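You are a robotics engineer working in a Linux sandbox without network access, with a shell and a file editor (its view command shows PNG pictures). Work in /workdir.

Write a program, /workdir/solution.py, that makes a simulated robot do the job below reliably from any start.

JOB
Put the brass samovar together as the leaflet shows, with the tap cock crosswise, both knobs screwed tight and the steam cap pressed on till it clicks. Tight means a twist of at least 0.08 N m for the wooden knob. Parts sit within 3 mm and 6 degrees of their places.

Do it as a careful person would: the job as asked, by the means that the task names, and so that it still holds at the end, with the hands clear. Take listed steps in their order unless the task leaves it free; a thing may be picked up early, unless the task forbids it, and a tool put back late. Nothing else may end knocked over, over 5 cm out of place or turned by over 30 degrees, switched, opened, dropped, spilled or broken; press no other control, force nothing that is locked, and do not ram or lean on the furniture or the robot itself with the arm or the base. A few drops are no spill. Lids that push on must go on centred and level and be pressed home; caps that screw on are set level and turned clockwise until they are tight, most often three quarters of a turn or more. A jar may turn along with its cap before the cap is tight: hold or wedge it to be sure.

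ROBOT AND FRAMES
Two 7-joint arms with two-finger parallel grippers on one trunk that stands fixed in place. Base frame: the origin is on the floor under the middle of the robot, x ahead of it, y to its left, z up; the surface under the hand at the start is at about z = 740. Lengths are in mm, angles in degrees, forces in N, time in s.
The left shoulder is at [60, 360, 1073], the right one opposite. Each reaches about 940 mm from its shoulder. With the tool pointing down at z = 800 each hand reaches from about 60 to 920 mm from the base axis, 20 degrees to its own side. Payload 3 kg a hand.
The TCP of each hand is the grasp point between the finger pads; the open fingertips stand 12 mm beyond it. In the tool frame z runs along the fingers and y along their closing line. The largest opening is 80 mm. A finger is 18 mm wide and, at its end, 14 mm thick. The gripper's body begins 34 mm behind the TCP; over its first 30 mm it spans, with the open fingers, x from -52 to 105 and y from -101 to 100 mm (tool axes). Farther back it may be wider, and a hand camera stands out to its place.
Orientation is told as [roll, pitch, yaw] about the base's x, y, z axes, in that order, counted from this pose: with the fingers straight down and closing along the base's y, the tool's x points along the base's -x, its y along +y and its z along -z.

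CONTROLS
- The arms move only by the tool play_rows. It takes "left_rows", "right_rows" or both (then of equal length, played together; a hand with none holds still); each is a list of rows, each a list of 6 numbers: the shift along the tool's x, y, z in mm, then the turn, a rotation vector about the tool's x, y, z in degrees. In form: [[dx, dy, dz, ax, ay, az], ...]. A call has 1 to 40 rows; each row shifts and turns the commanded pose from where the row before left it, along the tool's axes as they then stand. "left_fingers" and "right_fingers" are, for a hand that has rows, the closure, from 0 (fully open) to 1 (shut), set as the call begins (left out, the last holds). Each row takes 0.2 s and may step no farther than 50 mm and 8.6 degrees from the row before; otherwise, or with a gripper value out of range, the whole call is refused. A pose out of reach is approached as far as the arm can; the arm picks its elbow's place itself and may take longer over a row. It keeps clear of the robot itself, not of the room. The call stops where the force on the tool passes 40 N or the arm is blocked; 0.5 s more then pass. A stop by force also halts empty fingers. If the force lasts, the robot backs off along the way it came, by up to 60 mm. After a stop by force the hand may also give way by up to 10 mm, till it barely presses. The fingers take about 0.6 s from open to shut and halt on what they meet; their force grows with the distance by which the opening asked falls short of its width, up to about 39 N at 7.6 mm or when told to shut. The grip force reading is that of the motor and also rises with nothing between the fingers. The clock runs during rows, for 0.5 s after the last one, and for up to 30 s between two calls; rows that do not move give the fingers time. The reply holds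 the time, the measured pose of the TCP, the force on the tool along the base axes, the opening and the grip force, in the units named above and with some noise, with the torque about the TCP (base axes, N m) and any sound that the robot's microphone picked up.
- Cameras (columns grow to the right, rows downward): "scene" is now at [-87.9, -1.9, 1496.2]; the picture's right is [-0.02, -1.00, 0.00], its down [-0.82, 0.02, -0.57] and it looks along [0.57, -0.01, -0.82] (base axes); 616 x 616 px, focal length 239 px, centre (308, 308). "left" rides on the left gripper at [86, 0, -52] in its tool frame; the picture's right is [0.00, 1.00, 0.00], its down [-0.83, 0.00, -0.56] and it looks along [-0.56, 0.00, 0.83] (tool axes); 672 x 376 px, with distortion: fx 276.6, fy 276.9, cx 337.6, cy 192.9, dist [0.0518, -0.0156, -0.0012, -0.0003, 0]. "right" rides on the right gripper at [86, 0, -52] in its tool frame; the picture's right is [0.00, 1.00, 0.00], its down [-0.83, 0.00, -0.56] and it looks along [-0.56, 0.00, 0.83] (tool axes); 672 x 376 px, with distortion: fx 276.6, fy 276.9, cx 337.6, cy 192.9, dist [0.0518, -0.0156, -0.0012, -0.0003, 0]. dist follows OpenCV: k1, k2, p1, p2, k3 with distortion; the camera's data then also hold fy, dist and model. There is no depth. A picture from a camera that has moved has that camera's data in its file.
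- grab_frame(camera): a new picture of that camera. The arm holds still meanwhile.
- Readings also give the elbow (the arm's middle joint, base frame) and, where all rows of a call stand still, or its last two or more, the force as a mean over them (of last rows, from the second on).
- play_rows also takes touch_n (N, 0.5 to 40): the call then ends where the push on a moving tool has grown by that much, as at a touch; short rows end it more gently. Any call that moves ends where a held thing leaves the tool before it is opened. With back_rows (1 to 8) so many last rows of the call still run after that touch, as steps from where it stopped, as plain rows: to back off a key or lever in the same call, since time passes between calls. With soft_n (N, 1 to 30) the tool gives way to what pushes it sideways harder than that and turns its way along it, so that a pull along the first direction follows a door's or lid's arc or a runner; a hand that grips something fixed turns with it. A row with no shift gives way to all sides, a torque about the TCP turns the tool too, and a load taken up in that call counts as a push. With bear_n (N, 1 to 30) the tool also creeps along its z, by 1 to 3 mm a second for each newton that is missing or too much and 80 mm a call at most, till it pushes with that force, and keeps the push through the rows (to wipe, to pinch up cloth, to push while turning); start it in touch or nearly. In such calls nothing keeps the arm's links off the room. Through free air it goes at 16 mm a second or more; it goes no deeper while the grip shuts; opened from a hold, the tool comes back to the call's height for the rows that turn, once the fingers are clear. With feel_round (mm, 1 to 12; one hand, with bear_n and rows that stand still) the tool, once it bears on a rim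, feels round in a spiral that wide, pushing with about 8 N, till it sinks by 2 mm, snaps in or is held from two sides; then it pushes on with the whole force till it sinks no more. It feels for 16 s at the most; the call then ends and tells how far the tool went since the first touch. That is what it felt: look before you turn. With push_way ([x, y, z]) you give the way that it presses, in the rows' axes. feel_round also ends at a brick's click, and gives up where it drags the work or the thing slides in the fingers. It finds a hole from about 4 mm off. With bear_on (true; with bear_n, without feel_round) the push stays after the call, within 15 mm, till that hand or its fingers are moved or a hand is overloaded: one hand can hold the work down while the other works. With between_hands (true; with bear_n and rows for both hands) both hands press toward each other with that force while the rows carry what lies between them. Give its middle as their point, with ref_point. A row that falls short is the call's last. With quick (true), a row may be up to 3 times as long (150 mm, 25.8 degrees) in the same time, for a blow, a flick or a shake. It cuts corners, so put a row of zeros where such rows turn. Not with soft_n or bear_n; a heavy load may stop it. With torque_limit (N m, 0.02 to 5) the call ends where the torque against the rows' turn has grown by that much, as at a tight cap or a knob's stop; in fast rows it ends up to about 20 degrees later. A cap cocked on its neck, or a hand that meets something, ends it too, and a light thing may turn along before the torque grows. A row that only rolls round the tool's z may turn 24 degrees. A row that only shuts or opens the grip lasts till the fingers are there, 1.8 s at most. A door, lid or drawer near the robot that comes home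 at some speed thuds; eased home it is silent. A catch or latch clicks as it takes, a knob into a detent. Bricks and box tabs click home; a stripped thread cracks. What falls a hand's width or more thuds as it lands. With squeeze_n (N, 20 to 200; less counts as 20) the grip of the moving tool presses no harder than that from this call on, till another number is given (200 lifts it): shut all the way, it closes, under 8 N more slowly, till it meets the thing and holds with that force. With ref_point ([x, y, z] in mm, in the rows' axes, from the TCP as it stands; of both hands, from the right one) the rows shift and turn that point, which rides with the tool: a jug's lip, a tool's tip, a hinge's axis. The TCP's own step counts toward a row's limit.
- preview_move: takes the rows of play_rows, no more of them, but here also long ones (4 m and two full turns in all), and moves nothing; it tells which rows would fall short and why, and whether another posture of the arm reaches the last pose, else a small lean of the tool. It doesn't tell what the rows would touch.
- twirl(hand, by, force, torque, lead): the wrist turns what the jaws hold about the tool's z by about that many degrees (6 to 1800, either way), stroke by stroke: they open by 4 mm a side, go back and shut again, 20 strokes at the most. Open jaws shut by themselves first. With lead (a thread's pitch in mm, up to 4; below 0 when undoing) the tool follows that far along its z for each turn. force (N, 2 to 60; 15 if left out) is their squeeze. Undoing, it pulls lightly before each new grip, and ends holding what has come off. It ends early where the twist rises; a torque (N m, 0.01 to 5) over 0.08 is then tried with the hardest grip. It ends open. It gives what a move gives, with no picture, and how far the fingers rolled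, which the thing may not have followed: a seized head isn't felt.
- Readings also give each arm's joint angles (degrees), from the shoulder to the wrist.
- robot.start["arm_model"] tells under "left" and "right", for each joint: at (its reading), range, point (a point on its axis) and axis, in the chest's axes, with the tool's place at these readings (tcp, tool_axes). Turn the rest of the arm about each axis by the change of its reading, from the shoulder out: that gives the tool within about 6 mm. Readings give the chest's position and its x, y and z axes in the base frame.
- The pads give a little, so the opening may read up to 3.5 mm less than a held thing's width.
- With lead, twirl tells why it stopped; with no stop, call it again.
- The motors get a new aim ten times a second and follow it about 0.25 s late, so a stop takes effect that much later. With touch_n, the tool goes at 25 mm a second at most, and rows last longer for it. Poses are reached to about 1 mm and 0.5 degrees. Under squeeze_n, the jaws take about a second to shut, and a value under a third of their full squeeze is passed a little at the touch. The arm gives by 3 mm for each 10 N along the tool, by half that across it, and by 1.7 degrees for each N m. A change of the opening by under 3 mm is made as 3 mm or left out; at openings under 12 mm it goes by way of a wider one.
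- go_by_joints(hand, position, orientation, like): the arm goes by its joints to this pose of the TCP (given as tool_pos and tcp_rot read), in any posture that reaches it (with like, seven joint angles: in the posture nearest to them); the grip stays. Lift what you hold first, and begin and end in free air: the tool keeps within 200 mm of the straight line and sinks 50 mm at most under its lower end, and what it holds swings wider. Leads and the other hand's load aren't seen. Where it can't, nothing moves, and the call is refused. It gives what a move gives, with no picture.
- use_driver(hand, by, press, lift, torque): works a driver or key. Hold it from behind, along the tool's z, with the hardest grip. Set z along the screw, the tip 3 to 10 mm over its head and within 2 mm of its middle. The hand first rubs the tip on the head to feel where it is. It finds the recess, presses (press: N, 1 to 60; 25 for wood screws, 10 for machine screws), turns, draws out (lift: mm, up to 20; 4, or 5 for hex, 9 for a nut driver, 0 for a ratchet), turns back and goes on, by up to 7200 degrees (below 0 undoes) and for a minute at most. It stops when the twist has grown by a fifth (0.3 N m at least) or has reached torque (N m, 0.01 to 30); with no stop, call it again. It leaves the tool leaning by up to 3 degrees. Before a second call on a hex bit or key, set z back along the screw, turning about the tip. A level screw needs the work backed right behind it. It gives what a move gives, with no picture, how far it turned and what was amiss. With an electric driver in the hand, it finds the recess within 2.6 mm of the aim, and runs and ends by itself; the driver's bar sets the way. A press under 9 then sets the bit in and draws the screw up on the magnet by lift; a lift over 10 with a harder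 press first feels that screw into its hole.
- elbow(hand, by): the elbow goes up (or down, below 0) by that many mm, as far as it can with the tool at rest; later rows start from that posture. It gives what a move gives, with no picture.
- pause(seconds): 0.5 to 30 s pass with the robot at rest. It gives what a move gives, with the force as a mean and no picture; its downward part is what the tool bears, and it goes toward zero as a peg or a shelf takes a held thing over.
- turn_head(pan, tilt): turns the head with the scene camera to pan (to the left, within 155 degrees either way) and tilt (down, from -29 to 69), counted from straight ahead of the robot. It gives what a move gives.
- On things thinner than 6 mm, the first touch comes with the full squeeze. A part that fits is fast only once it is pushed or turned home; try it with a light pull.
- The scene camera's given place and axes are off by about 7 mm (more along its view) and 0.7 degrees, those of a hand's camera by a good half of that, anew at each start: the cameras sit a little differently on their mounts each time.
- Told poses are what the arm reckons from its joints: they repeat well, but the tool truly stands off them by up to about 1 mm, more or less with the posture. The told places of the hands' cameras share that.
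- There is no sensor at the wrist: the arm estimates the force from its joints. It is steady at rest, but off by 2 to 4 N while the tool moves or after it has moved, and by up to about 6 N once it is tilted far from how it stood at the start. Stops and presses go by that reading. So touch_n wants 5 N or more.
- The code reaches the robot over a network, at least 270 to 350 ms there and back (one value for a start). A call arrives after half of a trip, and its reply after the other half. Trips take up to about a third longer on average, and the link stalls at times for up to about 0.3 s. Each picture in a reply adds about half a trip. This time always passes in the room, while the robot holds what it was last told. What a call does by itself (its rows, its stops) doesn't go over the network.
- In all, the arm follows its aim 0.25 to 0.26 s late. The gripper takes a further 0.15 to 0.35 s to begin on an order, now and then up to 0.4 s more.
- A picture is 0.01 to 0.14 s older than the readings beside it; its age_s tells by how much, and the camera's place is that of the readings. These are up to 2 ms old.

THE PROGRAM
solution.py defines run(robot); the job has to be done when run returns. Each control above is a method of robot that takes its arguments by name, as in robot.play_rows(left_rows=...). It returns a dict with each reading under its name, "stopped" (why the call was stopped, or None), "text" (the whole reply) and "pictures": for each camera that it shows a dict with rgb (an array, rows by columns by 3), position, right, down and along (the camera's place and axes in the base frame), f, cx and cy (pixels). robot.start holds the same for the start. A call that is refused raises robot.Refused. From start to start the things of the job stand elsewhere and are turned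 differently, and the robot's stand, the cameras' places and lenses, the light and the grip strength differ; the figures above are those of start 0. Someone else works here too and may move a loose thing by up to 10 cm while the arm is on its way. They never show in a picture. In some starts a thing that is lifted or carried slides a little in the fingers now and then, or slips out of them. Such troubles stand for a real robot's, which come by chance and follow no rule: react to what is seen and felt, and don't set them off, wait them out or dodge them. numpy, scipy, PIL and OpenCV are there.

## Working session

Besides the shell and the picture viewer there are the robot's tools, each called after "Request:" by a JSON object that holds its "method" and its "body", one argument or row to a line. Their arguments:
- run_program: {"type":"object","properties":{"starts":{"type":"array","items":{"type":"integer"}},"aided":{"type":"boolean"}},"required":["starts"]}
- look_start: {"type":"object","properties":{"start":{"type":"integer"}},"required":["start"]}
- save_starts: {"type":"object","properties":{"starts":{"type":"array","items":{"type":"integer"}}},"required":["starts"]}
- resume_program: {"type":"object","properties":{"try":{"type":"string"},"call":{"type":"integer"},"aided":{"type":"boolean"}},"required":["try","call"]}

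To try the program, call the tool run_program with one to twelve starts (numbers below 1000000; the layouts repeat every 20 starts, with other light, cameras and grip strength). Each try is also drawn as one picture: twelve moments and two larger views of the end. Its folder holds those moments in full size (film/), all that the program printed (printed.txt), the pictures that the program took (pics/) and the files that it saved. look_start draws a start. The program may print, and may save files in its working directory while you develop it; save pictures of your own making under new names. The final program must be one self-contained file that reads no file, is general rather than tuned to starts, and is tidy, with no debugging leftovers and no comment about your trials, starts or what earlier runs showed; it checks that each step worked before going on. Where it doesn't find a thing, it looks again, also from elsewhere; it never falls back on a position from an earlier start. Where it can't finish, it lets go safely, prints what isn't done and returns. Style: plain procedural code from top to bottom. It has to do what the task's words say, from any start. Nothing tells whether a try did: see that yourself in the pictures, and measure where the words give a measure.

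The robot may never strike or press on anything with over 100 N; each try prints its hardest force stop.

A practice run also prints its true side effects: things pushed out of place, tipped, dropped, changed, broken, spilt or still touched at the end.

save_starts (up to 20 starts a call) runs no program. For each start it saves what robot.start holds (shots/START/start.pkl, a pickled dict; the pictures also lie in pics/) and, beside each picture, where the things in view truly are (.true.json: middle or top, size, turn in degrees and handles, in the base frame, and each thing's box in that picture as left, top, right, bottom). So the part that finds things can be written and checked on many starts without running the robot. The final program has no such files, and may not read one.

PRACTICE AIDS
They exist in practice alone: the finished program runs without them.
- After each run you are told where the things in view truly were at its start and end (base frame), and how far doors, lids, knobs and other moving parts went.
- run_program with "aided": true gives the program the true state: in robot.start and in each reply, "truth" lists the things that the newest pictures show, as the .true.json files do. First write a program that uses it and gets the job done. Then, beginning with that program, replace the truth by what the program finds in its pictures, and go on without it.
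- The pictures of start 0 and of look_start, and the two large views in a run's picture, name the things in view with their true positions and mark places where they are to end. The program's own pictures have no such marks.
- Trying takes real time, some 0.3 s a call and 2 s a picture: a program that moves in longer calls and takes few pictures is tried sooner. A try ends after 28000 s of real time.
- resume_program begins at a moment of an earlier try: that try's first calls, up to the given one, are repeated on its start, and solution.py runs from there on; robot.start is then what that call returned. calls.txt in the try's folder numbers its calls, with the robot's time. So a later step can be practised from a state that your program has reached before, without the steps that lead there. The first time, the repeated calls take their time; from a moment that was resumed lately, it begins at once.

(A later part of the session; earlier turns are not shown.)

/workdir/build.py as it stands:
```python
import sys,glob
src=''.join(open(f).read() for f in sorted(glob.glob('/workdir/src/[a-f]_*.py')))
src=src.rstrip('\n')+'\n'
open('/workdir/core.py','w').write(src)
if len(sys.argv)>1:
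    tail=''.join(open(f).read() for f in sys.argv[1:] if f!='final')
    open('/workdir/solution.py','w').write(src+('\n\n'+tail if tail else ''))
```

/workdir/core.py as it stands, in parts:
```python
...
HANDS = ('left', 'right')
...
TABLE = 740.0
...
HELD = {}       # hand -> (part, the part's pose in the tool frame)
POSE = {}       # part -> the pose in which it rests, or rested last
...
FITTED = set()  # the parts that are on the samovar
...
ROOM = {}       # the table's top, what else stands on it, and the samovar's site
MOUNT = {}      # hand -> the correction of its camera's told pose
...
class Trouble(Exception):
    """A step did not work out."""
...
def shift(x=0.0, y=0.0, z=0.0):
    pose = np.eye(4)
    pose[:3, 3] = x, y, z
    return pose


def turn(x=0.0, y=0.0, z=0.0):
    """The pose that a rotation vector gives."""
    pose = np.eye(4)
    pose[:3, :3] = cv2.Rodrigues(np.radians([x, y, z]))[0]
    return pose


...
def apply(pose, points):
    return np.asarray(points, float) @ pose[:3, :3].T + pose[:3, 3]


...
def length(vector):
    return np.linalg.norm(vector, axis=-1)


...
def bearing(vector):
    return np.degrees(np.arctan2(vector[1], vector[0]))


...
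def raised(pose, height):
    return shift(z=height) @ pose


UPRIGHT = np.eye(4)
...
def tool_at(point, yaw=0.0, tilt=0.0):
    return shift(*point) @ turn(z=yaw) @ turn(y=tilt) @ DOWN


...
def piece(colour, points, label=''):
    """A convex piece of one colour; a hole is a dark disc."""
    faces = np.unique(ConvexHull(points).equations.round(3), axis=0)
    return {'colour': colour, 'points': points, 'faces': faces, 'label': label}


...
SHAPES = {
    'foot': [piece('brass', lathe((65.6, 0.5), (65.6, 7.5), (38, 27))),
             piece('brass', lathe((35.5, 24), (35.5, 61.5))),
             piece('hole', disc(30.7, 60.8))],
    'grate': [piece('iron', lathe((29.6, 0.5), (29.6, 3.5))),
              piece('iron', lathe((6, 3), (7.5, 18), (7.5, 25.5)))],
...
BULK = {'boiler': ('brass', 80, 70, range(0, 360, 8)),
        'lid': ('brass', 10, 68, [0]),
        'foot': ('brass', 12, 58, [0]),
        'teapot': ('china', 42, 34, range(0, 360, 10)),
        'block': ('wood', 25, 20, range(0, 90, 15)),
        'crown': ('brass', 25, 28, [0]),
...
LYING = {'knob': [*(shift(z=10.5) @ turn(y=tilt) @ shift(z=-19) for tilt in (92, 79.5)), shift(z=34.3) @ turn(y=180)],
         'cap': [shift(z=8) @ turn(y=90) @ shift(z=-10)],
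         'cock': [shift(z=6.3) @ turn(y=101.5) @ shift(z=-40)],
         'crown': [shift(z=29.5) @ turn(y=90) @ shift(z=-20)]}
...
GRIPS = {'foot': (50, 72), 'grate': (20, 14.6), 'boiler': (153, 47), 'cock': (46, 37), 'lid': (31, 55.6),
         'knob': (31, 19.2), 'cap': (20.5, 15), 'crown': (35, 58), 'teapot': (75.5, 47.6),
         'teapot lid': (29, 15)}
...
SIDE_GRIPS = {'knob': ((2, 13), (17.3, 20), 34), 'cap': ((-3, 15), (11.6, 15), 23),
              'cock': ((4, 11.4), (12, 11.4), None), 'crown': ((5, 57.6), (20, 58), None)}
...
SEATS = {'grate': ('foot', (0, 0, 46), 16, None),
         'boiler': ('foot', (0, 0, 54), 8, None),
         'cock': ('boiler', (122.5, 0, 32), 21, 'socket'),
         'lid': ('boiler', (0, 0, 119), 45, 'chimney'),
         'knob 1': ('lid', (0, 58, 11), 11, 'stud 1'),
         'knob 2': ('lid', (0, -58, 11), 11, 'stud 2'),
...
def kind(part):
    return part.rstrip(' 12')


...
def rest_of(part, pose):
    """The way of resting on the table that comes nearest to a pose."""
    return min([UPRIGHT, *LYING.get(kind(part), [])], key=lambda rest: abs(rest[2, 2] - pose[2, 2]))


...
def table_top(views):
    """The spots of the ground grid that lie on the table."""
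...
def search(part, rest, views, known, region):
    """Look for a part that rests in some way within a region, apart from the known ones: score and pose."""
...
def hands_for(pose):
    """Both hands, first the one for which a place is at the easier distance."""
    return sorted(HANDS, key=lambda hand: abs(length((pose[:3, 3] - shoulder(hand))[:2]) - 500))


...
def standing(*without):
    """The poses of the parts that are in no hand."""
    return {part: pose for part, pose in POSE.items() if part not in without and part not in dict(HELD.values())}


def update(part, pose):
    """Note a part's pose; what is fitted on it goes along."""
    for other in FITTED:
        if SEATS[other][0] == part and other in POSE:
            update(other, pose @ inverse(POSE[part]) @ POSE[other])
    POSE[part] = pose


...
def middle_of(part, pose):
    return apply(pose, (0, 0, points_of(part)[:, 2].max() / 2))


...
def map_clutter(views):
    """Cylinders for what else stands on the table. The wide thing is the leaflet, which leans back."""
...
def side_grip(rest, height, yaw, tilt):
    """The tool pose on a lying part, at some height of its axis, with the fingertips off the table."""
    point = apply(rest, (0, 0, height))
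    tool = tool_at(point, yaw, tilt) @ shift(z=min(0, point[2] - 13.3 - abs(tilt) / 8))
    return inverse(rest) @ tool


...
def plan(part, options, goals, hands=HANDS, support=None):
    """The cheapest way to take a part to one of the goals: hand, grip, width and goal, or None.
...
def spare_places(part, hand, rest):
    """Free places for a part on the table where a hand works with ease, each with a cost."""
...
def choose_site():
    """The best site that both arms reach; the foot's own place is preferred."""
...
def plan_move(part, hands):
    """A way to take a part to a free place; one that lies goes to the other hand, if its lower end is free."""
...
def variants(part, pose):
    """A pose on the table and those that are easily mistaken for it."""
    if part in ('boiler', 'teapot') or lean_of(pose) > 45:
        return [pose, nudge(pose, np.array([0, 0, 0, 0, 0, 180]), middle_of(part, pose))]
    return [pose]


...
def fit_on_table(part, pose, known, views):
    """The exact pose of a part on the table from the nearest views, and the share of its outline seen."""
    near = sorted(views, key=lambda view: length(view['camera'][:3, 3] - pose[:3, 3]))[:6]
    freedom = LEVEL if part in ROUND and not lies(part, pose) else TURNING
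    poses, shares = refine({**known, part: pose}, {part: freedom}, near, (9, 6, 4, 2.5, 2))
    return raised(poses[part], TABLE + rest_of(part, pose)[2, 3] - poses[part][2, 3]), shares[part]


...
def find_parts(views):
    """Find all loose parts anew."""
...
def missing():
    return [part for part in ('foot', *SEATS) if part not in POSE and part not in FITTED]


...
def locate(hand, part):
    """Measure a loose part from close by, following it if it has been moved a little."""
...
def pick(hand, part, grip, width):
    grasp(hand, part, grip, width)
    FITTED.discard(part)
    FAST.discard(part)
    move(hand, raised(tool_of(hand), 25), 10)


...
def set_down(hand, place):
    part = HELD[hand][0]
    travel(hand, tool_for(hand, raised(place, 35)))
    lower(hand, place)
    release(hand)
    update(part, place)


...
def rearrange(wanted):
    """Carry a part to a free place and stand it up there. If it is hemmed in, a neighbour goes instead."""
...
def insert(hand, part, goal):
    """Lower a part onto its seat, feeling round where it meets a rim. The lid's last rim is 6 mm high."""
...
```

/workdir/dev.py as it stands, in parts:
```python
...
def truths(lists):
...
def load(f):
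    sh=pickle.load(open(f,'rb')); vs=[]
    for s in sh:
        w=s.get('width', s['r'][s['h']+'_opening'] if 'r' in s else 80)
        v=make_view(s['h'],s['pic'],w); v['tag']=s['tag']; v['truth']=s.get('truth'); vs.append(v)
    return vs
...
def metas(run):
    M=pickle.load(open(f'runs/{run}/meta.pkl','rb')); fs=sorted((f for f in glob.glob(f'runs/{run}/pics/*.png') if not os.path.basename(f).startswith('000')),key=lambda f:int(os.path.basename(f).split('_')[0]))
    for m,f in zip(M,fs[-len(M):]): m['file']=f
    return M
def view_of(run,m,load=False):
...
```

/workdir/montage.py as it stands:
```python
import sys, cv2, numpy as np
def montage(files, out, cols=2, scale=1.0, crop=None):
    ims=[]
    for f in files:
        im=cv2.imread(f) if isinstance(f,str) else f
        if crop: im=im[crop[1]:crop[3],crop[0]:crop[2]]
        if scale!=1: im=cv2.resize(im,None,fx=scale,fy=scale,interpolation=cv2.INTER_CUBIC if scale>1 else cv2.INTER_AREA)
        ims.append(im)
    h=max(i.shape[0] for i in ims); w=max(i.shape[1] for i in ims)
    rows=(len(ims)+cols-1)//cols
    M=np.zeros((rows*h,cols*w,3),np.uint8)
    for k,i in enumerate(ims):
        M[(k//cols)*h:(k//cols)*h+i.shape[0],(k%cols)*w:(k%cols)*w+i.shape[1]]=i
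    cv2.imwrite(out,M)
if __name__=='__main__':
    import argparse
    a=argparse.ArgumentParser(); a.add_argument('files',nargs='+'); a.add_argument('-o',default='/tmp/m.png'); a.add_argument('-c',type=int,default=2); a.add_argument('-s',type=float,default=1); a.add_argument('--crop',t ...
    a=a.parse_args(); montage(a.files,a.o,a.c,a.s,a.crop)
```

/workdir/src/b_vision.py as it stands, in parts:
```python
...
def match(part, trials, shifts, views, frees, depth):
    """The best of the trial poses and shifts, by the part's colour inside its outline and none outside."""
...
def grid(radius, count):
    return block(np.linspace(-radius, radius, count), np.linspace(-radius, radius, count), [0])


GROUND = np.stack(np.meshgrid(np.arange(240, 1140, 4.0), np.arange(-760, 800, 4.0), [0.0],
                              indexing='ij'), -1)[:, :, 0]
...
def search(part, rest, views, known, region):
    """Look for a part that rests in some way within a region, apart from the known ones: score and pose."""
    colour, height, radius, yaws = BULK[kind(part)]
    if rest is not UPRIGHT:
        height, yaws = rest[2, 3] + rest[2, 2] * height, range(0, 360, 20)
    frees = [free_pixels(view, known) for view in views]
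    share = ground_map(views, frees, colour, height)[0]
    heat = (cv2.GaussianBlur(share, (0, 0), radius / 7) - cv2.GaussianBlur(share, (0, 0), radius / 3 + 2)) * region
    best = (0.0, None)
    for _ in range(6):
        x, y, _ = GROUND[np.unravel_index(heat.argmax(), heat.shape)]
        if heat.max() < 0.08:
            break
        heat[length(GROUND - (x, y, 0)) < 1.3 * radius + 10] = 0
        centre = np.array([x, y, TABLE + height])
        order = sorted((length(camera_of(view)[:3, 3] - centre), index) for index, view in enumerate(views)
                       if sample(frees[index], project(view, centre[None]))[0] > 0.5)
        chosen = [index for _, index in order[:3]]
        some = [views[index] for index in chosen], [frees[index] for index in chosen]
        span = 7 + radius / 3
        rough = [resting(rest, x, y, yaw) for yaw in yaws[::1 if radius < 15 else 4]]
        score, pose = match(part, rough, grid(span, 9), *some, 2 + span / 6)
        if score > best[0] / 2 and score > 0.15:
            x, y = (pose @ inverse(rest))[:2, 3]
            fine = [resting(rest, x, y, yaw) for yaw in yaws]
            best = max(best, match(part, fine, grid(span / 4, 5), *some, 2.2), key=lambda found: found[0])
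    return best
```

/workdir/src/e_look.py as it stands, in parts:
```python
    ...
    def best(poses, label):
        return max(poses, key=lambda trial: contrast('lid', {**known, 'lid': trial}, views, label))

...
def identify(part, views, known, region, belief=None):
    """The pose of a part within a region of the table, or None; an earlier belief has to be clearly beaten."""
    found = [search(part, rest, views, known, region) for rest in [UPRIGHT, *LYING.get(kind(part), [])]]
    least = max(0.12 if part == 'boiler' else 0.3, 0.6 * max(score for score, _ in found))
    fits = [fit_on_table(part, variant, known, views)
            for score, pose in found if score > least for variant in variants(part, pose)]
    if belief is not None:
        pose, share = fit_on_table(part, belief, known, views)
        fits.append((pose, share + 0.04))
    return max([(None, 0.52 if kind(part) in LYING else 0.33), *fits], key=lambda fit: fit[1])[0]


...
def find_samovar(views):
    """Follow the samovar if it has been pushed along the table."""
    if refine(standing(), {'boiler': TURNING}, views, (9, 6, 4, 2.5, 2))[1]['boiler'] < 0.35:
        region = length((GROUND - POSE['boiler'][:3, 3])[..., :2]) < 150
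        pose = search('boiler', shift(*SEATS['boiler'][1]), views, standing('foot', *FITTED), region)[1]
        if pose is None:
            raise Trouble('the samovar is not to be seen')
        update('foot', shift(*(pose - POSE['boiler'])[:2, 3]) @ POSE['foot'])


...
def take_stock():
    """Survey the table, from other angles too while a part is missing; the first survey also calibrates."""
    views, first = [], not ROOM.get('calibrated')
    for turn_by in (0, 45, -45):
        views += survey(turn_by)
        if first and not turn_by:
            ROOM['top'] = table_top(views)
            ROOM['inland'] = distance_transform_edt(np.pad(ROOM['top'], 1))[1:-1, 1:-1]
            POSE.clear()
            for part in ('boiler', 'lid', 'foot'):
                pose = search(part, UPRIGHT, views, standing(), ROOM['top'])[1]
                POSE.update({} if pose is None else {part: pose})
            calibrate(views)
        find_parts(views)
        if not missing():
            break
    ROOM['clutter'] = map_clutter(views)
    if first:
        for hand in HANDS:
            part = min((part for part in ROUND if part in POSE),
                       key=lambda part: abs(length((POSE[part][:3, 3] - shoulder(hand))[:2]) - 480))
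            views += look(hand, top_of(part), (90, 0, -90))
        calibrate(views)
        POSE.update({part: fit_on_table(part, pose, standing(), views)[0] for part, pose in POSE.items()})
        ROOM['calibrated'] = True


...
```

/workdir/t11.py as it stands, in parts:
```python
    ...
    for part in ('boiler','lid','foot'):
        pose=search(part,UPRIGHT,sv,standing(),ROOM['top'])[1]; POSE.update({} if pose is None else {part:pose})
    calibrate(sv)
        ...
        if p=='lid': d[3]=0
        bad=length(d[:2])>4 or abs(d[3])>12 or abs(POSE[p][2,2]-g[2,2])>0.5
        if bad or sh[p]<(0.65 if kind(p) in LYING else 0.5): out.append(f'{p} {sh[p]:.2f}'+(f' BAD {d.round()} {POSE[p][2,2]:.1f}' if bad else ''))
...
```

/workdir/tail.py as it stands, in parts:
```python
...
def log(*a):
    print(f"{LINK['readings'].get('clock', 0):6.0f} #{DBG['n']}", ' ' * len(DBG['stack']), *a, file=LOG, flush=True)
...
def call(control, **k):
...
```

```bash
cd /workdir; cat > t16.py <<'E'
# resurveys offline
from dev import *
import core
run=sys.argv[1]
M=metas(run); R,_=pickle.load(open(f'runs/{run}/room.pkl','rb')); ROOM.update(R)
groups=[]
for i,m in enumerate(M):
    if m['tag']=='take_stock:':
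        if groups and groups[-1][-1]==i-1: groups[-1].append(i)
        else: groups.append([i])
print([(g[0],len(g)) for g in groups])
for g in groups[1:3]:
  for n in sorted({8,min(24,len(g))}):
    vs=[view_of(run,M[i]) for i in g[:n]]; view_of(run,M[g[0]]); HELD.clear(); t=time.time()
    for p in list(POSE):
        if p in FITTED and SEATS[p][0]=='lid': del POSE[p]
    G=truths(v['truth'] for v in vs)
    if 'boiler' in FITTED:
        b=POSE['boiler'].copy(); update('foot',shift(60,-50)@POSE['foot'])
    sh={}; _f=core.fit_on_table
    def f(part,*a):
        r=_f(part,*a); sh[part]=max(sh.get(part,0),r[1]); return r
    core.fit_on_table=f; find_parts(vs); core.fit_on_table=_f
    print(g[0],n,f'{time.time()-t:.0f}s',sorted(FITTED),'boiler err',(POSE['boiler']-b)[:3,3] if 'boiler' in FITTED else '', 'missing',missing())
    print('   ',' | '.join(f'{p} {sh[p]:.2f} {middle_of(p,POSE[p])[:2].round()} z{POSE[p][2,2]:.1f}' for p in sh if p in POSE))
    print('   T',[(t['name'],np.round(t['centre']).tolist(),round(t['tilt'])) for t in {t['name']+str(round(t['centre'][1]/20)):t for v in vs for t in v['truth']}.values() if 'knob' in t['name'] or 'cock' in t['name']])
E
export OMP_NUM_THREADS=1; (timeout 560 python3 t16.py 016_start114 > /tmp/a.txt 2>&1 & timeout 560 python3 t16.py 016_start113 > /tmp/b.txt 2>&1; wait); cat /tmp/a.txt; echo; cat /tmp/b.txt
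```

```text
[(0, 14), (23, 8), (84, 8), (118, 8), (131, 8), (144, 8), (157, 8), (170, 8)]
23 8 11s [] boiler err  missing []
    boiler 0.63 [745. 419.] z1.0 | lid 0.94 [ 579. -440.] z1.0 | foot 0.95 [702. 154.] z1.0 | teapot 0.82 [ 485. -276.] z1.0 | block 0.59 [481. 450.] z1.0 | crown 0.89 [482.  72.] z1.0 | grate 0.94 [502. 241.] z1.0 | teapot lid 0.81 [ 704. -297.] z1.0 | cock 0.84 [495. 521.] z1.0 | knob 2 0.87 [424. 233.] z-0.0 | knob 1 0.73 [ 471. -436.] z-1.0 | cap 0.91 [570. 396.] z0.0
   T [('tap cock', [495.0, 520.0, 769.0], 0), ('wooden knob', [471.0, -436.0, 758.0], 180), ('wooden knob', [425.0, 234.0, 751.0], 92)]
84 8 8s ['boiler', 'cock', 'grate', 'lid'] boiler err [-1.23 -0.42  0.  ] missing []
    teapot 0.83 [ 485. -276.] z1.0 | block 0.60 [481. 450.] z1.0 | crown 0.89 [482.  72.] z1.0 | teapot lid 0.77 [ 704. -297.] z1.0 | knob 2 0.91 [537. 325.] z-0.0 | knob 1 0.77 [ 471. -436.] z-1.0 | cap 0.86 [570. 396.] z0.0
   T [('tap cock', [498.0, -39.0, 855.0], 0), ('wooden knob', [471.0, -436.0, 758.0], 180), ('wooden knob', [538.0, 326.0, 751.0], 92)]

[(0, 22), (54, 8), (84, 24)]
54 8 12s ['grate'] boiler err  missing []
    boiler 0.61 [599. 537.] z1.0 | lid 0.85 [ 480. -380.] z1.0 | foot 0.94 [621.  20.] z1.0 | teapot 0.83 [ 466. -185.] z1.0 | block 0.72 [431. 502.] z1.0 | crown 0.89 [461. 167.] z1.0 | teapot lid 0.83 [ 669. -251.] z1.0 | cock 0.79 [381. 213.] z1.0 | knob 2 0.86 [ 597. -258.] z-0.0 | knob 1 0.83 [ 663. -378.] z-0.0 | cap 0.75 [517. 323.] z0.0
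   T [('tap cock', [382.0, 213.0, 769.0], 0), ('wooden knob', [664.0, -379.0, 751.0], 92), ('wooden knob', [598.0, -257.0, 751.0], 92)]
84 8 10s ['boiler', 'grate'] boiler err [0.48 1.95 0.  ] missing ['cock']
    lid 0.84 [ 480. -380.] z1.0 | teapot 0.83 [ 466. -185.] z1.0 | block 0.73 [430. 502.] z1.0 | crown 0.88 [461. 167.] z1.0 | teapot lid 0.85 [ 669. -250.] z1.0 | knob 2 0.83 [ 597. -258.] z-0.0 | knob 1 0.84 [ 663. -378.] z-0.0 | cap 0.76 [517. 324.] z0.0
   T [('tap cock', [208.0, -74.0, 55.0], 100), ('wooden knob', [664.0, -379.0, 751.0], 92), ('wooden knob', [598.0, -257.0, 751.0], 92)]
84 24 15s ['boiler', 'grate'] boiler err [-3.52  0.91  0.  ] missing ['cock', 'teapot']
    lid 0.85 [ 481. -380.] z1.0 | block 0.75 [431. 501.] z1.0 | crown 0.82 [461. 168.] z1.0 | teapot lid 0.93 [ 669. -250.] z1.0 | knob 2 0.85 [ 597. -257.] z-0.0 | knob 1 0.88 [ 663. -378.] z-0.0 | cap 0.78 [517. 324.] z0.0
   T [('tap cock', [208.0, -74.0, 55.0], 100), ('wooden knob', [664.0, -379.0, 751.0], 92), ('wooden knob', [598.0, -257.0, 751.0], 92)]
```

```bash
cd /workdir; cat > /tmp/t.py <<'E'
import sys; sys.path.insert(0,'/workdir')
from dev import *
import core
run='016_start113'
M=metas(run); R,_=pickle.load(open(f'runs/{run}/room.pkl','rb')); ROOM.update(R)
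vs=[view_of(run,M[i]) for i in range(84,108)]; view_of(run,M[84]); HELD.clear()
known=standing('teapot','cock','teapot lid','crown','knob 1','knob 2','cap','block')
_m=core.match
def m(*a):
    r=_m(*a); print('   match',len(a[3]),[v['camera'][:3,3].round() for v in a[3]],round(r[0],2),r[1][:2,3].round(),round(bearing(r[1][:3,0]))); return r
core.match=m
for n in (8,16,24):
    sc,p=search('teapot',UPRIGHT,vs[:n],known,ROOM['top']); print(n,sc,p[:3,3] if p is not None else None)
    for v in variants('teapot',p): r=fit_on_table('teapot',v,known,vs[:n]); print(r[0][:3,3],bearing(r[0][:3,0]),r[1])
print(POSE['teapot'][:3,3],bearing(POSE['teapot'][:3,0]))
E
python3 /tmp/t.py
```

```text
   match 3 [array([ 354., -130., 1141.]), array([ 353., -419., 1141.]), array([ 354.,  130., 1142.])] 0.49 [ 469. -193.] 120
   match 3 [array([ 354., -130., 1141.]), array([ 353., -419., 1141.]), array([ 354.,  130., 1142.])] 0.46 [ 464. -189.] 110
   match 1 [array([ 549.,  131., 1134.])] 0.31 [944. 618.] 0
   match 1 [array([ 549.,  131., 1134.])] 0.24 [944. 618.] 0
   match 1 [array([ 353., -419., 1141.])] 0.18 [ 327. -530.] 0
   match 1 [array([ 354.,  420., 1142.])] 0.18 [370. 802.] -40
   match 3 [array([ 548., -420., 1135.]), array([ 549., -131., 1134.]), array([ 353., -419., 1141.])] 0.2 [ 802. -306.] -40
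   match 1 [array([ 548.,  420., 1134.])] 0.13 [974. 766.] -80
8 0.45622151794163046 [ 464.   -188.58  740.  ]
[ 465.61 -184.56  740.  ] 109.34494672815511 0.8317901234567902
[ 465.57 -184.65  740.  ] -70.30424751292554 0.6245954692556634
   match 3 [array([ 377., -183., 1141.]), array([ 354., -130., 1141.]), array([ 353., -419., 1141.])] 0.47 [ 468. -193.] 120
   match 3 [array([ 377., -183., 1141.]), array([ 354., -130., 1141.]), array([ 353., -419., 1141.])] 0.48 [ 463. -188.] 110
   match 3 [array([ 572.,  478., 1134.]), array([ 376.,  474., 1141.]), array([ 549.,  131., 1134.])] 0.26 [958. 654.] -40
   match 3 [array([ 572.,  478., 1134.]), array([ 376.,  474., 1141.]), array([ 549.,  131., 1134.])] 0.19 [963. 650.] -60
   match 1 [array([ 354.,  420., 1142.])] 0.18 [370. 802.] -40
   match 3 [array([ 573., -188., 1134.]), array([ 548., -420., 1135.]), array([ 572., -478., 1134.])] 0.24 [ 802. -306.] -40
   match 3 [array([ 573., -188., 1134.]), array([ 548., -420., 1135.]), array([ 572., -478., 1134.])] 0.17 [ 800. -310.] -30
   match 1 [array([ 548.,  420., 1134.])] 0.13 [974. 766.] -80
   match 3 [array([ 572., -478., 1134.]), array([ 548., -420., 1135.]), array([ 573., -188., 1134.])] 0.26 [ 810. -379.] -120
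   match 3 [array([ 572., -478., 1134.]), array([ 548., -420., 1135.]), array([ 573., -188., 1134.])] 0.23 [ 815. -383.] -120
16 0.4814572714781033 [ 463.42 -188.    740.  ]
[ 465.83 -184.3   740.  ] 109.35893177472339 0.8933121019108281
[ 465.71 -184.46  740.  ] -70.18838417746743 0.7166947723440135
   match 3 [array([ 377., -183., 1141.]), array([ 354., -130., 1141.]), array([ 573.,  -72., 1134.])] 0.47 [ 472. -175.] -80
   match 3 [array([ 377., -183., 1141.]), array([ 354., -130., 1141.]), array([ 573.,  -72., 1134.])] 0.29 [ 474. -179.] -70
   match 3 [array([ 572.,  478., 1134.]), array([ 573.,  362., 1135.]), array([ 376.,  474., 1141.])] 0.23 [922. 632.] 80
   match 3 [array([ 572.,  478., 1134.]), array([ 573.,  362., 1135.]), array([ 376.,  474., 1141.])] 0.12 [917. 630.] 80
   match 3 [array([ 573., -362., 1134.]), array([ 573., -188., 1134.]), array([ 548., -420., 1135.])] 0.22 [ 802. -306.] -40
   match 3 [array([ 573., -362., 1134.]), array([ 573., -188., 1134.]), array([ 548., -420., 1135.])] 0.15 [ 805. -306.] -40
   match 3 [array([ 573.,  -72., 1134.]), array([ 549., -131., 1134.]), array([ 573., -188., 1134.])] 0.34 [757. -36.] -40
   match 3 [array([ 573.,  -72., 1134.]), array([ 549., -131., 1134.]), array([ 573., -188., 1134.])] 0.22 [755. -41.] -30
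   match 3 [array([ 573., -362., 1134.]), array([ 572., -478., 1134.]), array([ 548., -420., 1135.])] 0.24 [ 806. -366.] 40
   match 3 [array([ 573., -362., 1134.]), array([ 572., -478., 1134.]), array([ 548., -420., 1135.])] 0.18 [ 811. -370.] 50
   match 3 [array([ 573., -188., 1134.]), array([ 549., -131., 1134.]), array([ 573.,  -72., 1134.])] 0.19 [ 782. -186.] -40
   match 3 [array([ 573., -188., 1134.]), array([ 549., -131., 1134.]), array([ 573.,  -72., 1134.])] 0.15 [ 785. -181.] -120
24 0.29325164587136343 [ 474.29 -179.42  740.  ]
[ 465.9  -184.52  740.  ] -70.12083789333128 0.6922094508301405
[ 465.86 -184.34  740.  ] 109.23218024973146 0.8789013732833957
[ 465.69 -184.83  740.  ] 109.36687638423173
```

```bash
cd /workdir; python3 - <<'E'
def sub(f,a,b):
    s=open(f).read(); assert s.count(a)==1,(f,a,s.count(a)); open(f,'w').write(s.replace(a,b))
f='src/b_vision.py'
sub(f,'''"""Look for a part that rests in some way within a region, apart from the known ones: score and pose."""''','''"""Likely poses of a part that rests in some way within a region, with their scores, the best first."""''')
sub(f,"""    best = (0.0, None)
    for _ in range(6):
        x, y, _ = GROUND""","""    found = []
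    for _ in range(6):
        x, y, _ = GROUND""")
sub(f,"""        if score > best[0] / 2 and score > 0.15:""","""        if score > max([0.15] + [earlier / 2 for earlier, _ in found]):""")
sub(f,"""            best = max(best, match(part, fine, grid(span / 4, 5), *some, 2.2), key=lambda found: found[0])
    return best
""","""            found.append(match(part, fine, grid(span / 4, 5), *some, 2.2))
    return sorted(found, key=lambda option: -option[0])
""")
f='src/e_look.py'
sub(f,"""    found = [search(part, rest, views, known, region) for rest in [UPRIGHT, *LYING.get(kind(part), [])]]
    least = max(0.12 if part == 'boiler' else 0.3, 0.6 * max(score for score, _ in found))
""","""    found = [option for rest in [UPRIGHT, *LYING.get(kind(part), [])]
             for option in search(part, rest, views, known, region)[:2]]
    least = max([0.12 if part in ('boiler', 'teapot') else 0.3] + [0.6 * score for score, _ in found])
""")
sub(f,"""        pose = search('boiler', shift(*SEATS['boiler'][1]), views, standing('foot', *FITTED), region)[1]
        if pose is None:
            raise Trouble('the samovar is not to be seen')
        update('foot', shift(*(pose - POSE['boiler'])[:2, 3]) @ POSE['foot'])
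""","""        found = search('boiler', shift(*SEATS['boiler'][1]), views, standing('foot', *FITTED), region)
        for _, pose in found[:1]:
            update('foot', shift(*(pose - POSE['boiler'])[:2, 3]) @ POSE['foot'])
""")
sub(f,"""                pose = search(part, UPRIGHT, views, standing(), ROOM['top'])[1]
                POSE.update({} if pose is None else {part: pose})
""","""                POSE.update({part: pose for _, pose in search(part, UPRIGHT, views, standing(), ROOM['top'])[:1]})
""")
sub('t11.py',"""pose=search(part,UPRIGHT,sv,standing(),ROOM['top'])[1]; POSE.update({} if pose is None else {part:pose})""","""POSE.update({part: pose for _, pose in search(part, UPRIGHT, sv, standing(), ROOM['top'])[:1]})""")
sub('t11.py',"length(d[:2])>4","length(d[:2])>7")
E
python3 build.py; export OMP_NUM_THREADS=1; (timeout 560 python3 t16.py 016_start113 > /tmp/a.txt 2>&1 & timeout 560 python3 t11.py 100 112 > /tmp/b.txt 2>&1; wait); cat /tmp/a.txt; echo; cat /tmp/b.txt; ls shots | head -3; ls shots/0 shots/0/pics; python3 -c "
import json;print(json.load(open('/workdir/shots/0/pics/000_scene.true.json')))" | cut -c1-1500
```

```text
[(0, 22), (54, 8), (84, 24)]
54 8 12s ['grate'] boiler err  missing []
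    boiler 0.61 [599. 537.] z1.0 | lid 0.85 [ 480. -380.] z1.0 | foot 0.94 [621.  20.] z1.0 | teapot 0.83 [ 466. -185.] z1.0 | block 0.72 [431. 502.] z1.0 | crown 0.89 [461. 167.] z1.0 | teapot lid 0.83 [ 669. -251.] z1.0 | cock 0.79 [381. 213.] z1.0 | knob 2 0.86 [ 597. -258.] z-0.0 | knob 1 0.83 [ 663. -378.] z-0.0 | cap 0.75 [517. 323.] z0.0
   T [('tap cock', [382.0, 213.0, 769.0], 0), ('wooden knob', [664.0, -379.0, 751.0], 92), ('wooden knob', [598.0, -257.0, 751.0], 92)]
84 8 11s ['boiler', 'grate'] boiler err [0.48 1.95 0.  ] missing ['cock']
    lid 0.84 [ 480. -380.] z1.0 | teapot 0.83 [ 466. -185.] z1.0 | block 0.73 [430. 502.] z1.0 | crown 0.88 [461. 167.] z1.0 | teapot lid 0.85 [ 669. -250.] z1.0 | knob 2 0.84 [ 663. -378.] z-0.0 | knob 1 0.83 [ 597. -258.] z-0.0 | cap 0.76 [517. 324.] z0.0
   T [('tap cock', [208.0, -74.0, 55.0], 100), ('wooden knob', [664.0, -379.0, 751.0], 92), ('wooden knob', [598.0, -257.0, 751.0], 92)]
84 24 18s ['boiler', 'grate'] boiler err [-3.52  0.91  0.  ] missing ['cock']
    lid 0.85 [ 481. -380.] z1.0 | teapot 0.88 [ 466. -184.] z1.0 | block 0.75 [431. 501.] z1.0 | crown 0.82 [461. 168.] z1.0 | teapot lid 0.93 [ 669. -250.] z1.0 | knob 2 0.88 [ 663. -378.] z-0.0 | knob 1 0.85 [ 597. -257.] z-0.0 | cap 0.78 [517. 324.] z0.0
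   T [('tap cock', [208.0, -74.0, 55.0], 100), ('wooden knob', [664.0, -379.0, 751.0], 92), ('wooden knob', [598.0, -257.0, 751.0], 92)]

100 14s 
101 17s 
102 15s 
103 14s 
104 14s 
105 14s 
106 13s 
107 13s 
108 16s 
109 16s 
110 14s 
111 14s 
0
1
10
shots/0:
pics
start.pkl

shots/0/pics:
000_left.json
000_left.png
000_left.true.json
000_right.json
000_right.png
000_right.true.json
000_scene.json
000_scene.png
000_scene.true.json
{'time_s': 0.0, 'things': [{'name': 'samovar foot', 'centre': [729.0, 130.0, 771.0], 'size': [132.0, 132.0, 62.0], 'yaw': -100.0, 'tilt': 0, 'foot_top_z': [740.0, 802.0], 'box': [259, 240, 288, 267]}, {'name': 'fire grate', 'centre': [490.0, 236.0, 753.0], 'size': [59.0, 59.0, 26.0], 'yaw': 172.0, 'tilt': 0, 'foot_top_z': [740.0, 766.0], 'box': [237, 292, 252, 304]}, {'name': 'samovar boiler', 'centre': [723.0, 479.0, 824.0], 'size': [232.0, 239.0, 168.0], 'yaw': -147.0, 'tilt': 0, 'foot_top_z': [740.0, 908.0], 'box': [168, 226, 219, 268]}, {'name': 'tap cock', 'centre': [450.0, 130.0, 769.0], 'size': [38.0, 19.0, 58.0], 'yaw': -25.0, 'tilt': 0, 'foot_top_z': [740.0, 798.0], 'box': [265, 295, 272, 307]}, {'name': 'samovar lid', 'centre': [683.0, -153.0, 754.0], 'size': [146.0, 146.0, 29.0], 'yaw': -3.0, 'tilt': 0, 'foot_top_z': [740.0, 769.0], 'box': [321, 249, 353, 273]}, {'name': 'samovar crown', 'centre': [539.0, 109.0, 760.0], 'size': [59.0, 59.0, 40.0], 'yaw': 60.0, 'tilt': 0, 'foot_top_z': [740.0, 780.0], 'box': [268, 276, 284, 294]}, {'name': 'small teapot', 'centre': [555.0, -382.0, 776.0], 'size': [144.0, 79.0, 72.0], 'yaw': 58.0, 'tilt': 0, 'foot_top_z': [740.0, 812.0], 'box': [380, 266, 416, 287]}, {'name': 'small teapot lid', 'centre': [685.0, -398.0, 755.0], 'size': [48.0, 48.0, 30.0], 'yaw': -121.0, 'tilt': 0, 'foot_top_z': [740.0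, 770.0], 'box': [386, 255, 397, 264]}, {'name': 'wooden knob', 'centre': [619.0, 240.0, 751.0], 'size': [21.0, 21.0, 35.0], 'yaw': 30
```

```bash
cd /workdir; python3 - <<'E'
import json
L={}
for i in range(20):
    t=json.load(open(f'shots/{i}/pics/000_scene.true.json'))['things']
    L[i]=[x['centre'][:2] for x in t if x['name']=='samovar boiler'][0]
print(L)
open('tests.py','w').write('''
# ---- practice tests
LAYOUTS = %r
TESTS = {4: 'cock cap', 5: 'knob lidturn', 6: 'crown loose', 7: 'cap cockturn', 8: 'cock lidturn', 9: 'knob capagain', 10: 'crown', 11: 'cock knob'}
TODO = set()
_run2 = run
def run(robot):
    b = [t['centre'][:2] for t in robot.start.get('truth') or [] if t['name'] == 'samovar boiler']
    if b:
        k = min(LAYOUTS, key=lambda i: length(np.subtract(LAYOUTS[i], b[0])))
        TODO.update(TESTS.get(k, '').split()); print('TEST', sorted(TODO))
    _run2(robot)
def once(name):
    if name in TODO: TODO.discard(name); log('TEST', name); return True
def lay(part, options, rest):
    for hand in hands_for(POSE[part]):
        if plan(part, options(), spare_places(part, hand, rest), [hand]):
            locate(hand, part)
            c = plan(part, options(), spare_places(part, hand, rest), [hand])
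            if c:
                pick(hand, part, c[1], c[2]); set_down(hand, c[3]); return True
_prep = prepare_site
def prepare_site():
    ROOM['site'] = choose_site(); done = False
    if once('cock'):
        done |= bool(lay('cock', lambda: [(0, tool_at((0, 0, 44), y, t), 37) for y in (0, 180) for t in (-45, 45)], raised(LYING['cock'][0], 6)))
    if once('crown'):
        done |= bool(lay('crown', lambda: [(0, tool_at((0, 0, 25), y, t), 58) for y in (0, 180) for t in (-45, 45)], LYING['crown'][0]))
    if once('knob'):
        done |= any(lay(k, lambda: [(0, side_grip(rest_of(k, POSE[k]), 22, y, t), 20) for y in (0, 180) for t in (-42, 42)], LYING['knob'][2]) for k in ('knob 1', 'knob 2'))
    if done: raise Trouble('test set up')
    _prep()
_press = press
def press(hand, forces):
    return _press(hand, (3,) if once('cap') else forces)
_press_cap = press_cap
def press_cap(hand):
    return False if once('capagain') else _press_cap(hand)
_screw = screw_tight
def screw_tight(hand):
    if once('loose'):
        call('twirl', hand=hand, by=720, force=15, torque=0.13, lead=0.8); return False
    return _screw(hand)
_put_in = put_in
def put_in(hand, part, goal):
    _put_in(hand, part, goal @ turn(z=-8) if once(part + 'turn') else goal)
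''' % L)
E
python3 build.py tail.py tests.py; python3 -c "import solution"; rm -f log.txt; grep -n "_search = " -A3 tail.py
```

```text
{0: [723.0, 479.0], 1: [595.0, 399.0], 2: [841.0, 454.0], 3: [651.0, 261.0], 4: [701.0, 287.0], 5: [677.0, 256.0], 6: [692.0, 526.0], 7: [510.0, 331.0], 8: [823.0, 346.0], 9: [848.0, 375.0], 10: [744.0, 438.0], 11: [628.0, 390.0], 12: [875.0, 272.0], 13: [628.0, 561.0], 14: [777.0, 441.0], 15: [630.0, 195.0], 16: [770.0, 323.0], 17: [737.0, 249.0], 18: [704.0, 372.0], 19: [784.0, 344.0]}
33:_search = search
34-def search(part, *a):
35-    r = _search(part, *a); log('search', part, short(r)); return r
36-_call = call
```

```bash
cd /workdir; cat > /tmp/t.py <<'E'
import sys; sys.path.insert(0,'/workdir')
from dev import *
for s in range(104,112):
    vs=load(f'runs/012_start{s}/shots.pkl'); m,kn=pickle.load(open(f'runs/012_start{s}/cal.pkl','rb')); MOUNT.update(m); sv=vs[:8]
    G=truths(v['truth'] for v in vs); POSE.clear(); POSE.update(kn); FITTED.clear()
    for p in ('boiler','teapot','lid'): POSE[p]=G[p]; POSE[p][2,3]=TABLE
    ROOM['top']=table_top(sv); ROOM['inland']=distance_transform_edt(np.pad(ROOM['top'],1))[1:-1,1:-1]; ROOM['clutter']=map_clutter(sv)
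    ROOM['site']=choose_site(); out=[]
    for part,opt,rest in [('cock',[(0, tool_at((0, 0, 44), y, t), 37) for y in (0, 180) for t in (-45, 45)],raised(LYING['cock'][0], 6)),('crown',[(0, tool_at((0, 0, 25), y, t), 58) for y in (0, 180) for t in (-45, 45)], LYING['crown'][0])]+[(k,[(0, side_grip(rest_of(k, POSE[k]), 22, y, t), 20) for y in (0, 180) for t in (-42, 42)], LYING['knob'][2]) for k in ('knob 1','knob 2')]:
        out.append((part,[bool(plan(part,opt,spare_places(part,h,rest),[h])) for h in HANDS]))
    print(s,out)
E
python3 /tmp/t.py
```

```text
104 [('cock', [False, False]), ('crown', [False, False]), ('knob 1', [False, False]), ('knob 2', [False, False])]
105 [('cock', [False, False]), ('crown', [False, False]), ('knob 1', [False, False]), ('knob 2', [False, False])]
106 [('cock', [False, False]), ('crown', [False, False]), ('knob 1', [False, False]), ('knob 2', [False, False])]
107 [('cock', [False, False]), ('crown', [False, False]), ('knob 1', [False, False]), ('knob 2', [False, False])]
108 [('cock', [False, False]), ('crown', [False, False]), ('knob 1', [False, False]), ('knob 2', [False, False])]
109 [('cock', [False, False]), ('crown', [False, False]), ('knob 1', [False, False]), ('knob 2', [False, False])]
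110 [('cock', [False, False]), ('crown', [False, False]), ('knob 1', [False, False]), ('knob 2', [False, False])]
111 [('cock', [False, False]), ('crown', [False, False]), ('knob 1', [False, False]), ('knob 2', [False, False])]
```

```bash
cd /workdir; sed -i 's/for t in (-45, 45)/for t in range(-70, 71, 5)/g; s/for t in (-42, 42)/for t in range(-70, 71, 5)/g' /tmp/t.py tests.py; sed -i 's/range(104,112)/(104,105,106,111)/' /tmp/t.py; python3 /tmp/t.py
```

```text
104 [('cock', [False, False]), ('crown', [True, False]), ('knob 1', [False, False]), ('knob 2', [False, False])]
105 [('cock', [False, False]), ('crown', [False, False]), ('knob 1', [False, False]), ('knob 2', [False, False])]
106 [('cock', [False, False]), ('crown', [False, False]), ('knob 1', [False, False]), ('knob 2', [False, False])]
111 [('cock', [False, False]), ('crown', [False, False]), ('knob 1', [False, False]), ('knob 2', [False, False])]
```

```bash
cd /workdir; python3 - <<'E'
s=open('tests.py').read()
a=s.index("    if once('cock'):"); b=s.index("    if done: raise")
s=s[:a]+'''    if once('cock'):
        done |= bool(lay('cock', lambda: [(0, tool_at((0, 0, 46), y, t), 37) for y in (0, 180) for t in range(-30, 31, 5)], shift(z=7) @ turn(y=42)))
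    if once('crown'):
        done |= bool(lay('crown', lambda: [(0, tool_at((0, 0, 30), y, t), 58) for y in range(0, 360, 180) for t in range(-50, 51, 5)], shift(z=28) @ turn(y=68)))
    if once('knob'):
        keep = SHAPES['knob'], LYING['knob'], SIDE_GRIPS['knob'], GRIPS['knob'], BULK['knob']
        flip = shift(z=34.3) @ turn(y=180)
        SHAPES['knob'] = [piece('wood', apply(flip, s['points'])) for s in keep[0]]
        LYING['knob'] = [turn(z=180) @ r @ flip for r in keep[1][:2]]
        SIDE_GRIPS['knob'] = ((3, 19), (17.3, 20), 34); GRIPS['knob'] = (31, 13.4); BULK['knob'] = ('wood', 10, 9, [0])
        for k in ('knob 1', 'knob 2'): POSE[k] = POSE[k] @ flip
        try:
            for k in ('knob 1', 'knob 2'):
                c = plan_move(k, HANDS)
                if c and c[3] is None: rearrange(k); done = True; break
        finally:
            SHAPES['knob'], LYING['knob'], SIDE_GRIPS['knob'], GRIPS['knob'], BULK['knob'] = keep
'''+s[b:]
open('tests.py','w').write(s)
s=open('/tmp/t.py').read()
a=s.index("    for part,opt"); b=s.index("        out.append")
s=s[:a]+"    for part,opt,rest in [('cock',[(0, tool_at((0, 0, 46), y, t), 37) for y in (0, 180) for t in range(-30, 31, 5)], shift(z=7) @ turn(y=42)),('crown',[(0, tool_at((0, 0, 30), y, t), 58) for y in range(0, 360, 180) for t in range(-50, 51, 5)], shift(z=28) @ turn(y=68))]:\n"+s[b:]
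s=s.replace('(104,105,106,111)','(104,106,108,110,111)')
open('/tmp/t.py','w').write(s)
E
python3 /tmp/t.py; python3 build.py tail.py tests.py; python3 -c "import solution"; rm -f log.txt
```

```text
104 [('cock', [True, True]), ('crown', [True, True])]
106 [('cock', [True, False]), ('crown', [False, True])]
108 [('cock', [True, True]), ('crown', [True, True])]
110 [('cock', [True, True]), ('crown', [False, True])]
111 [('cock', [True, True]), ('crown', [True, True])]
```

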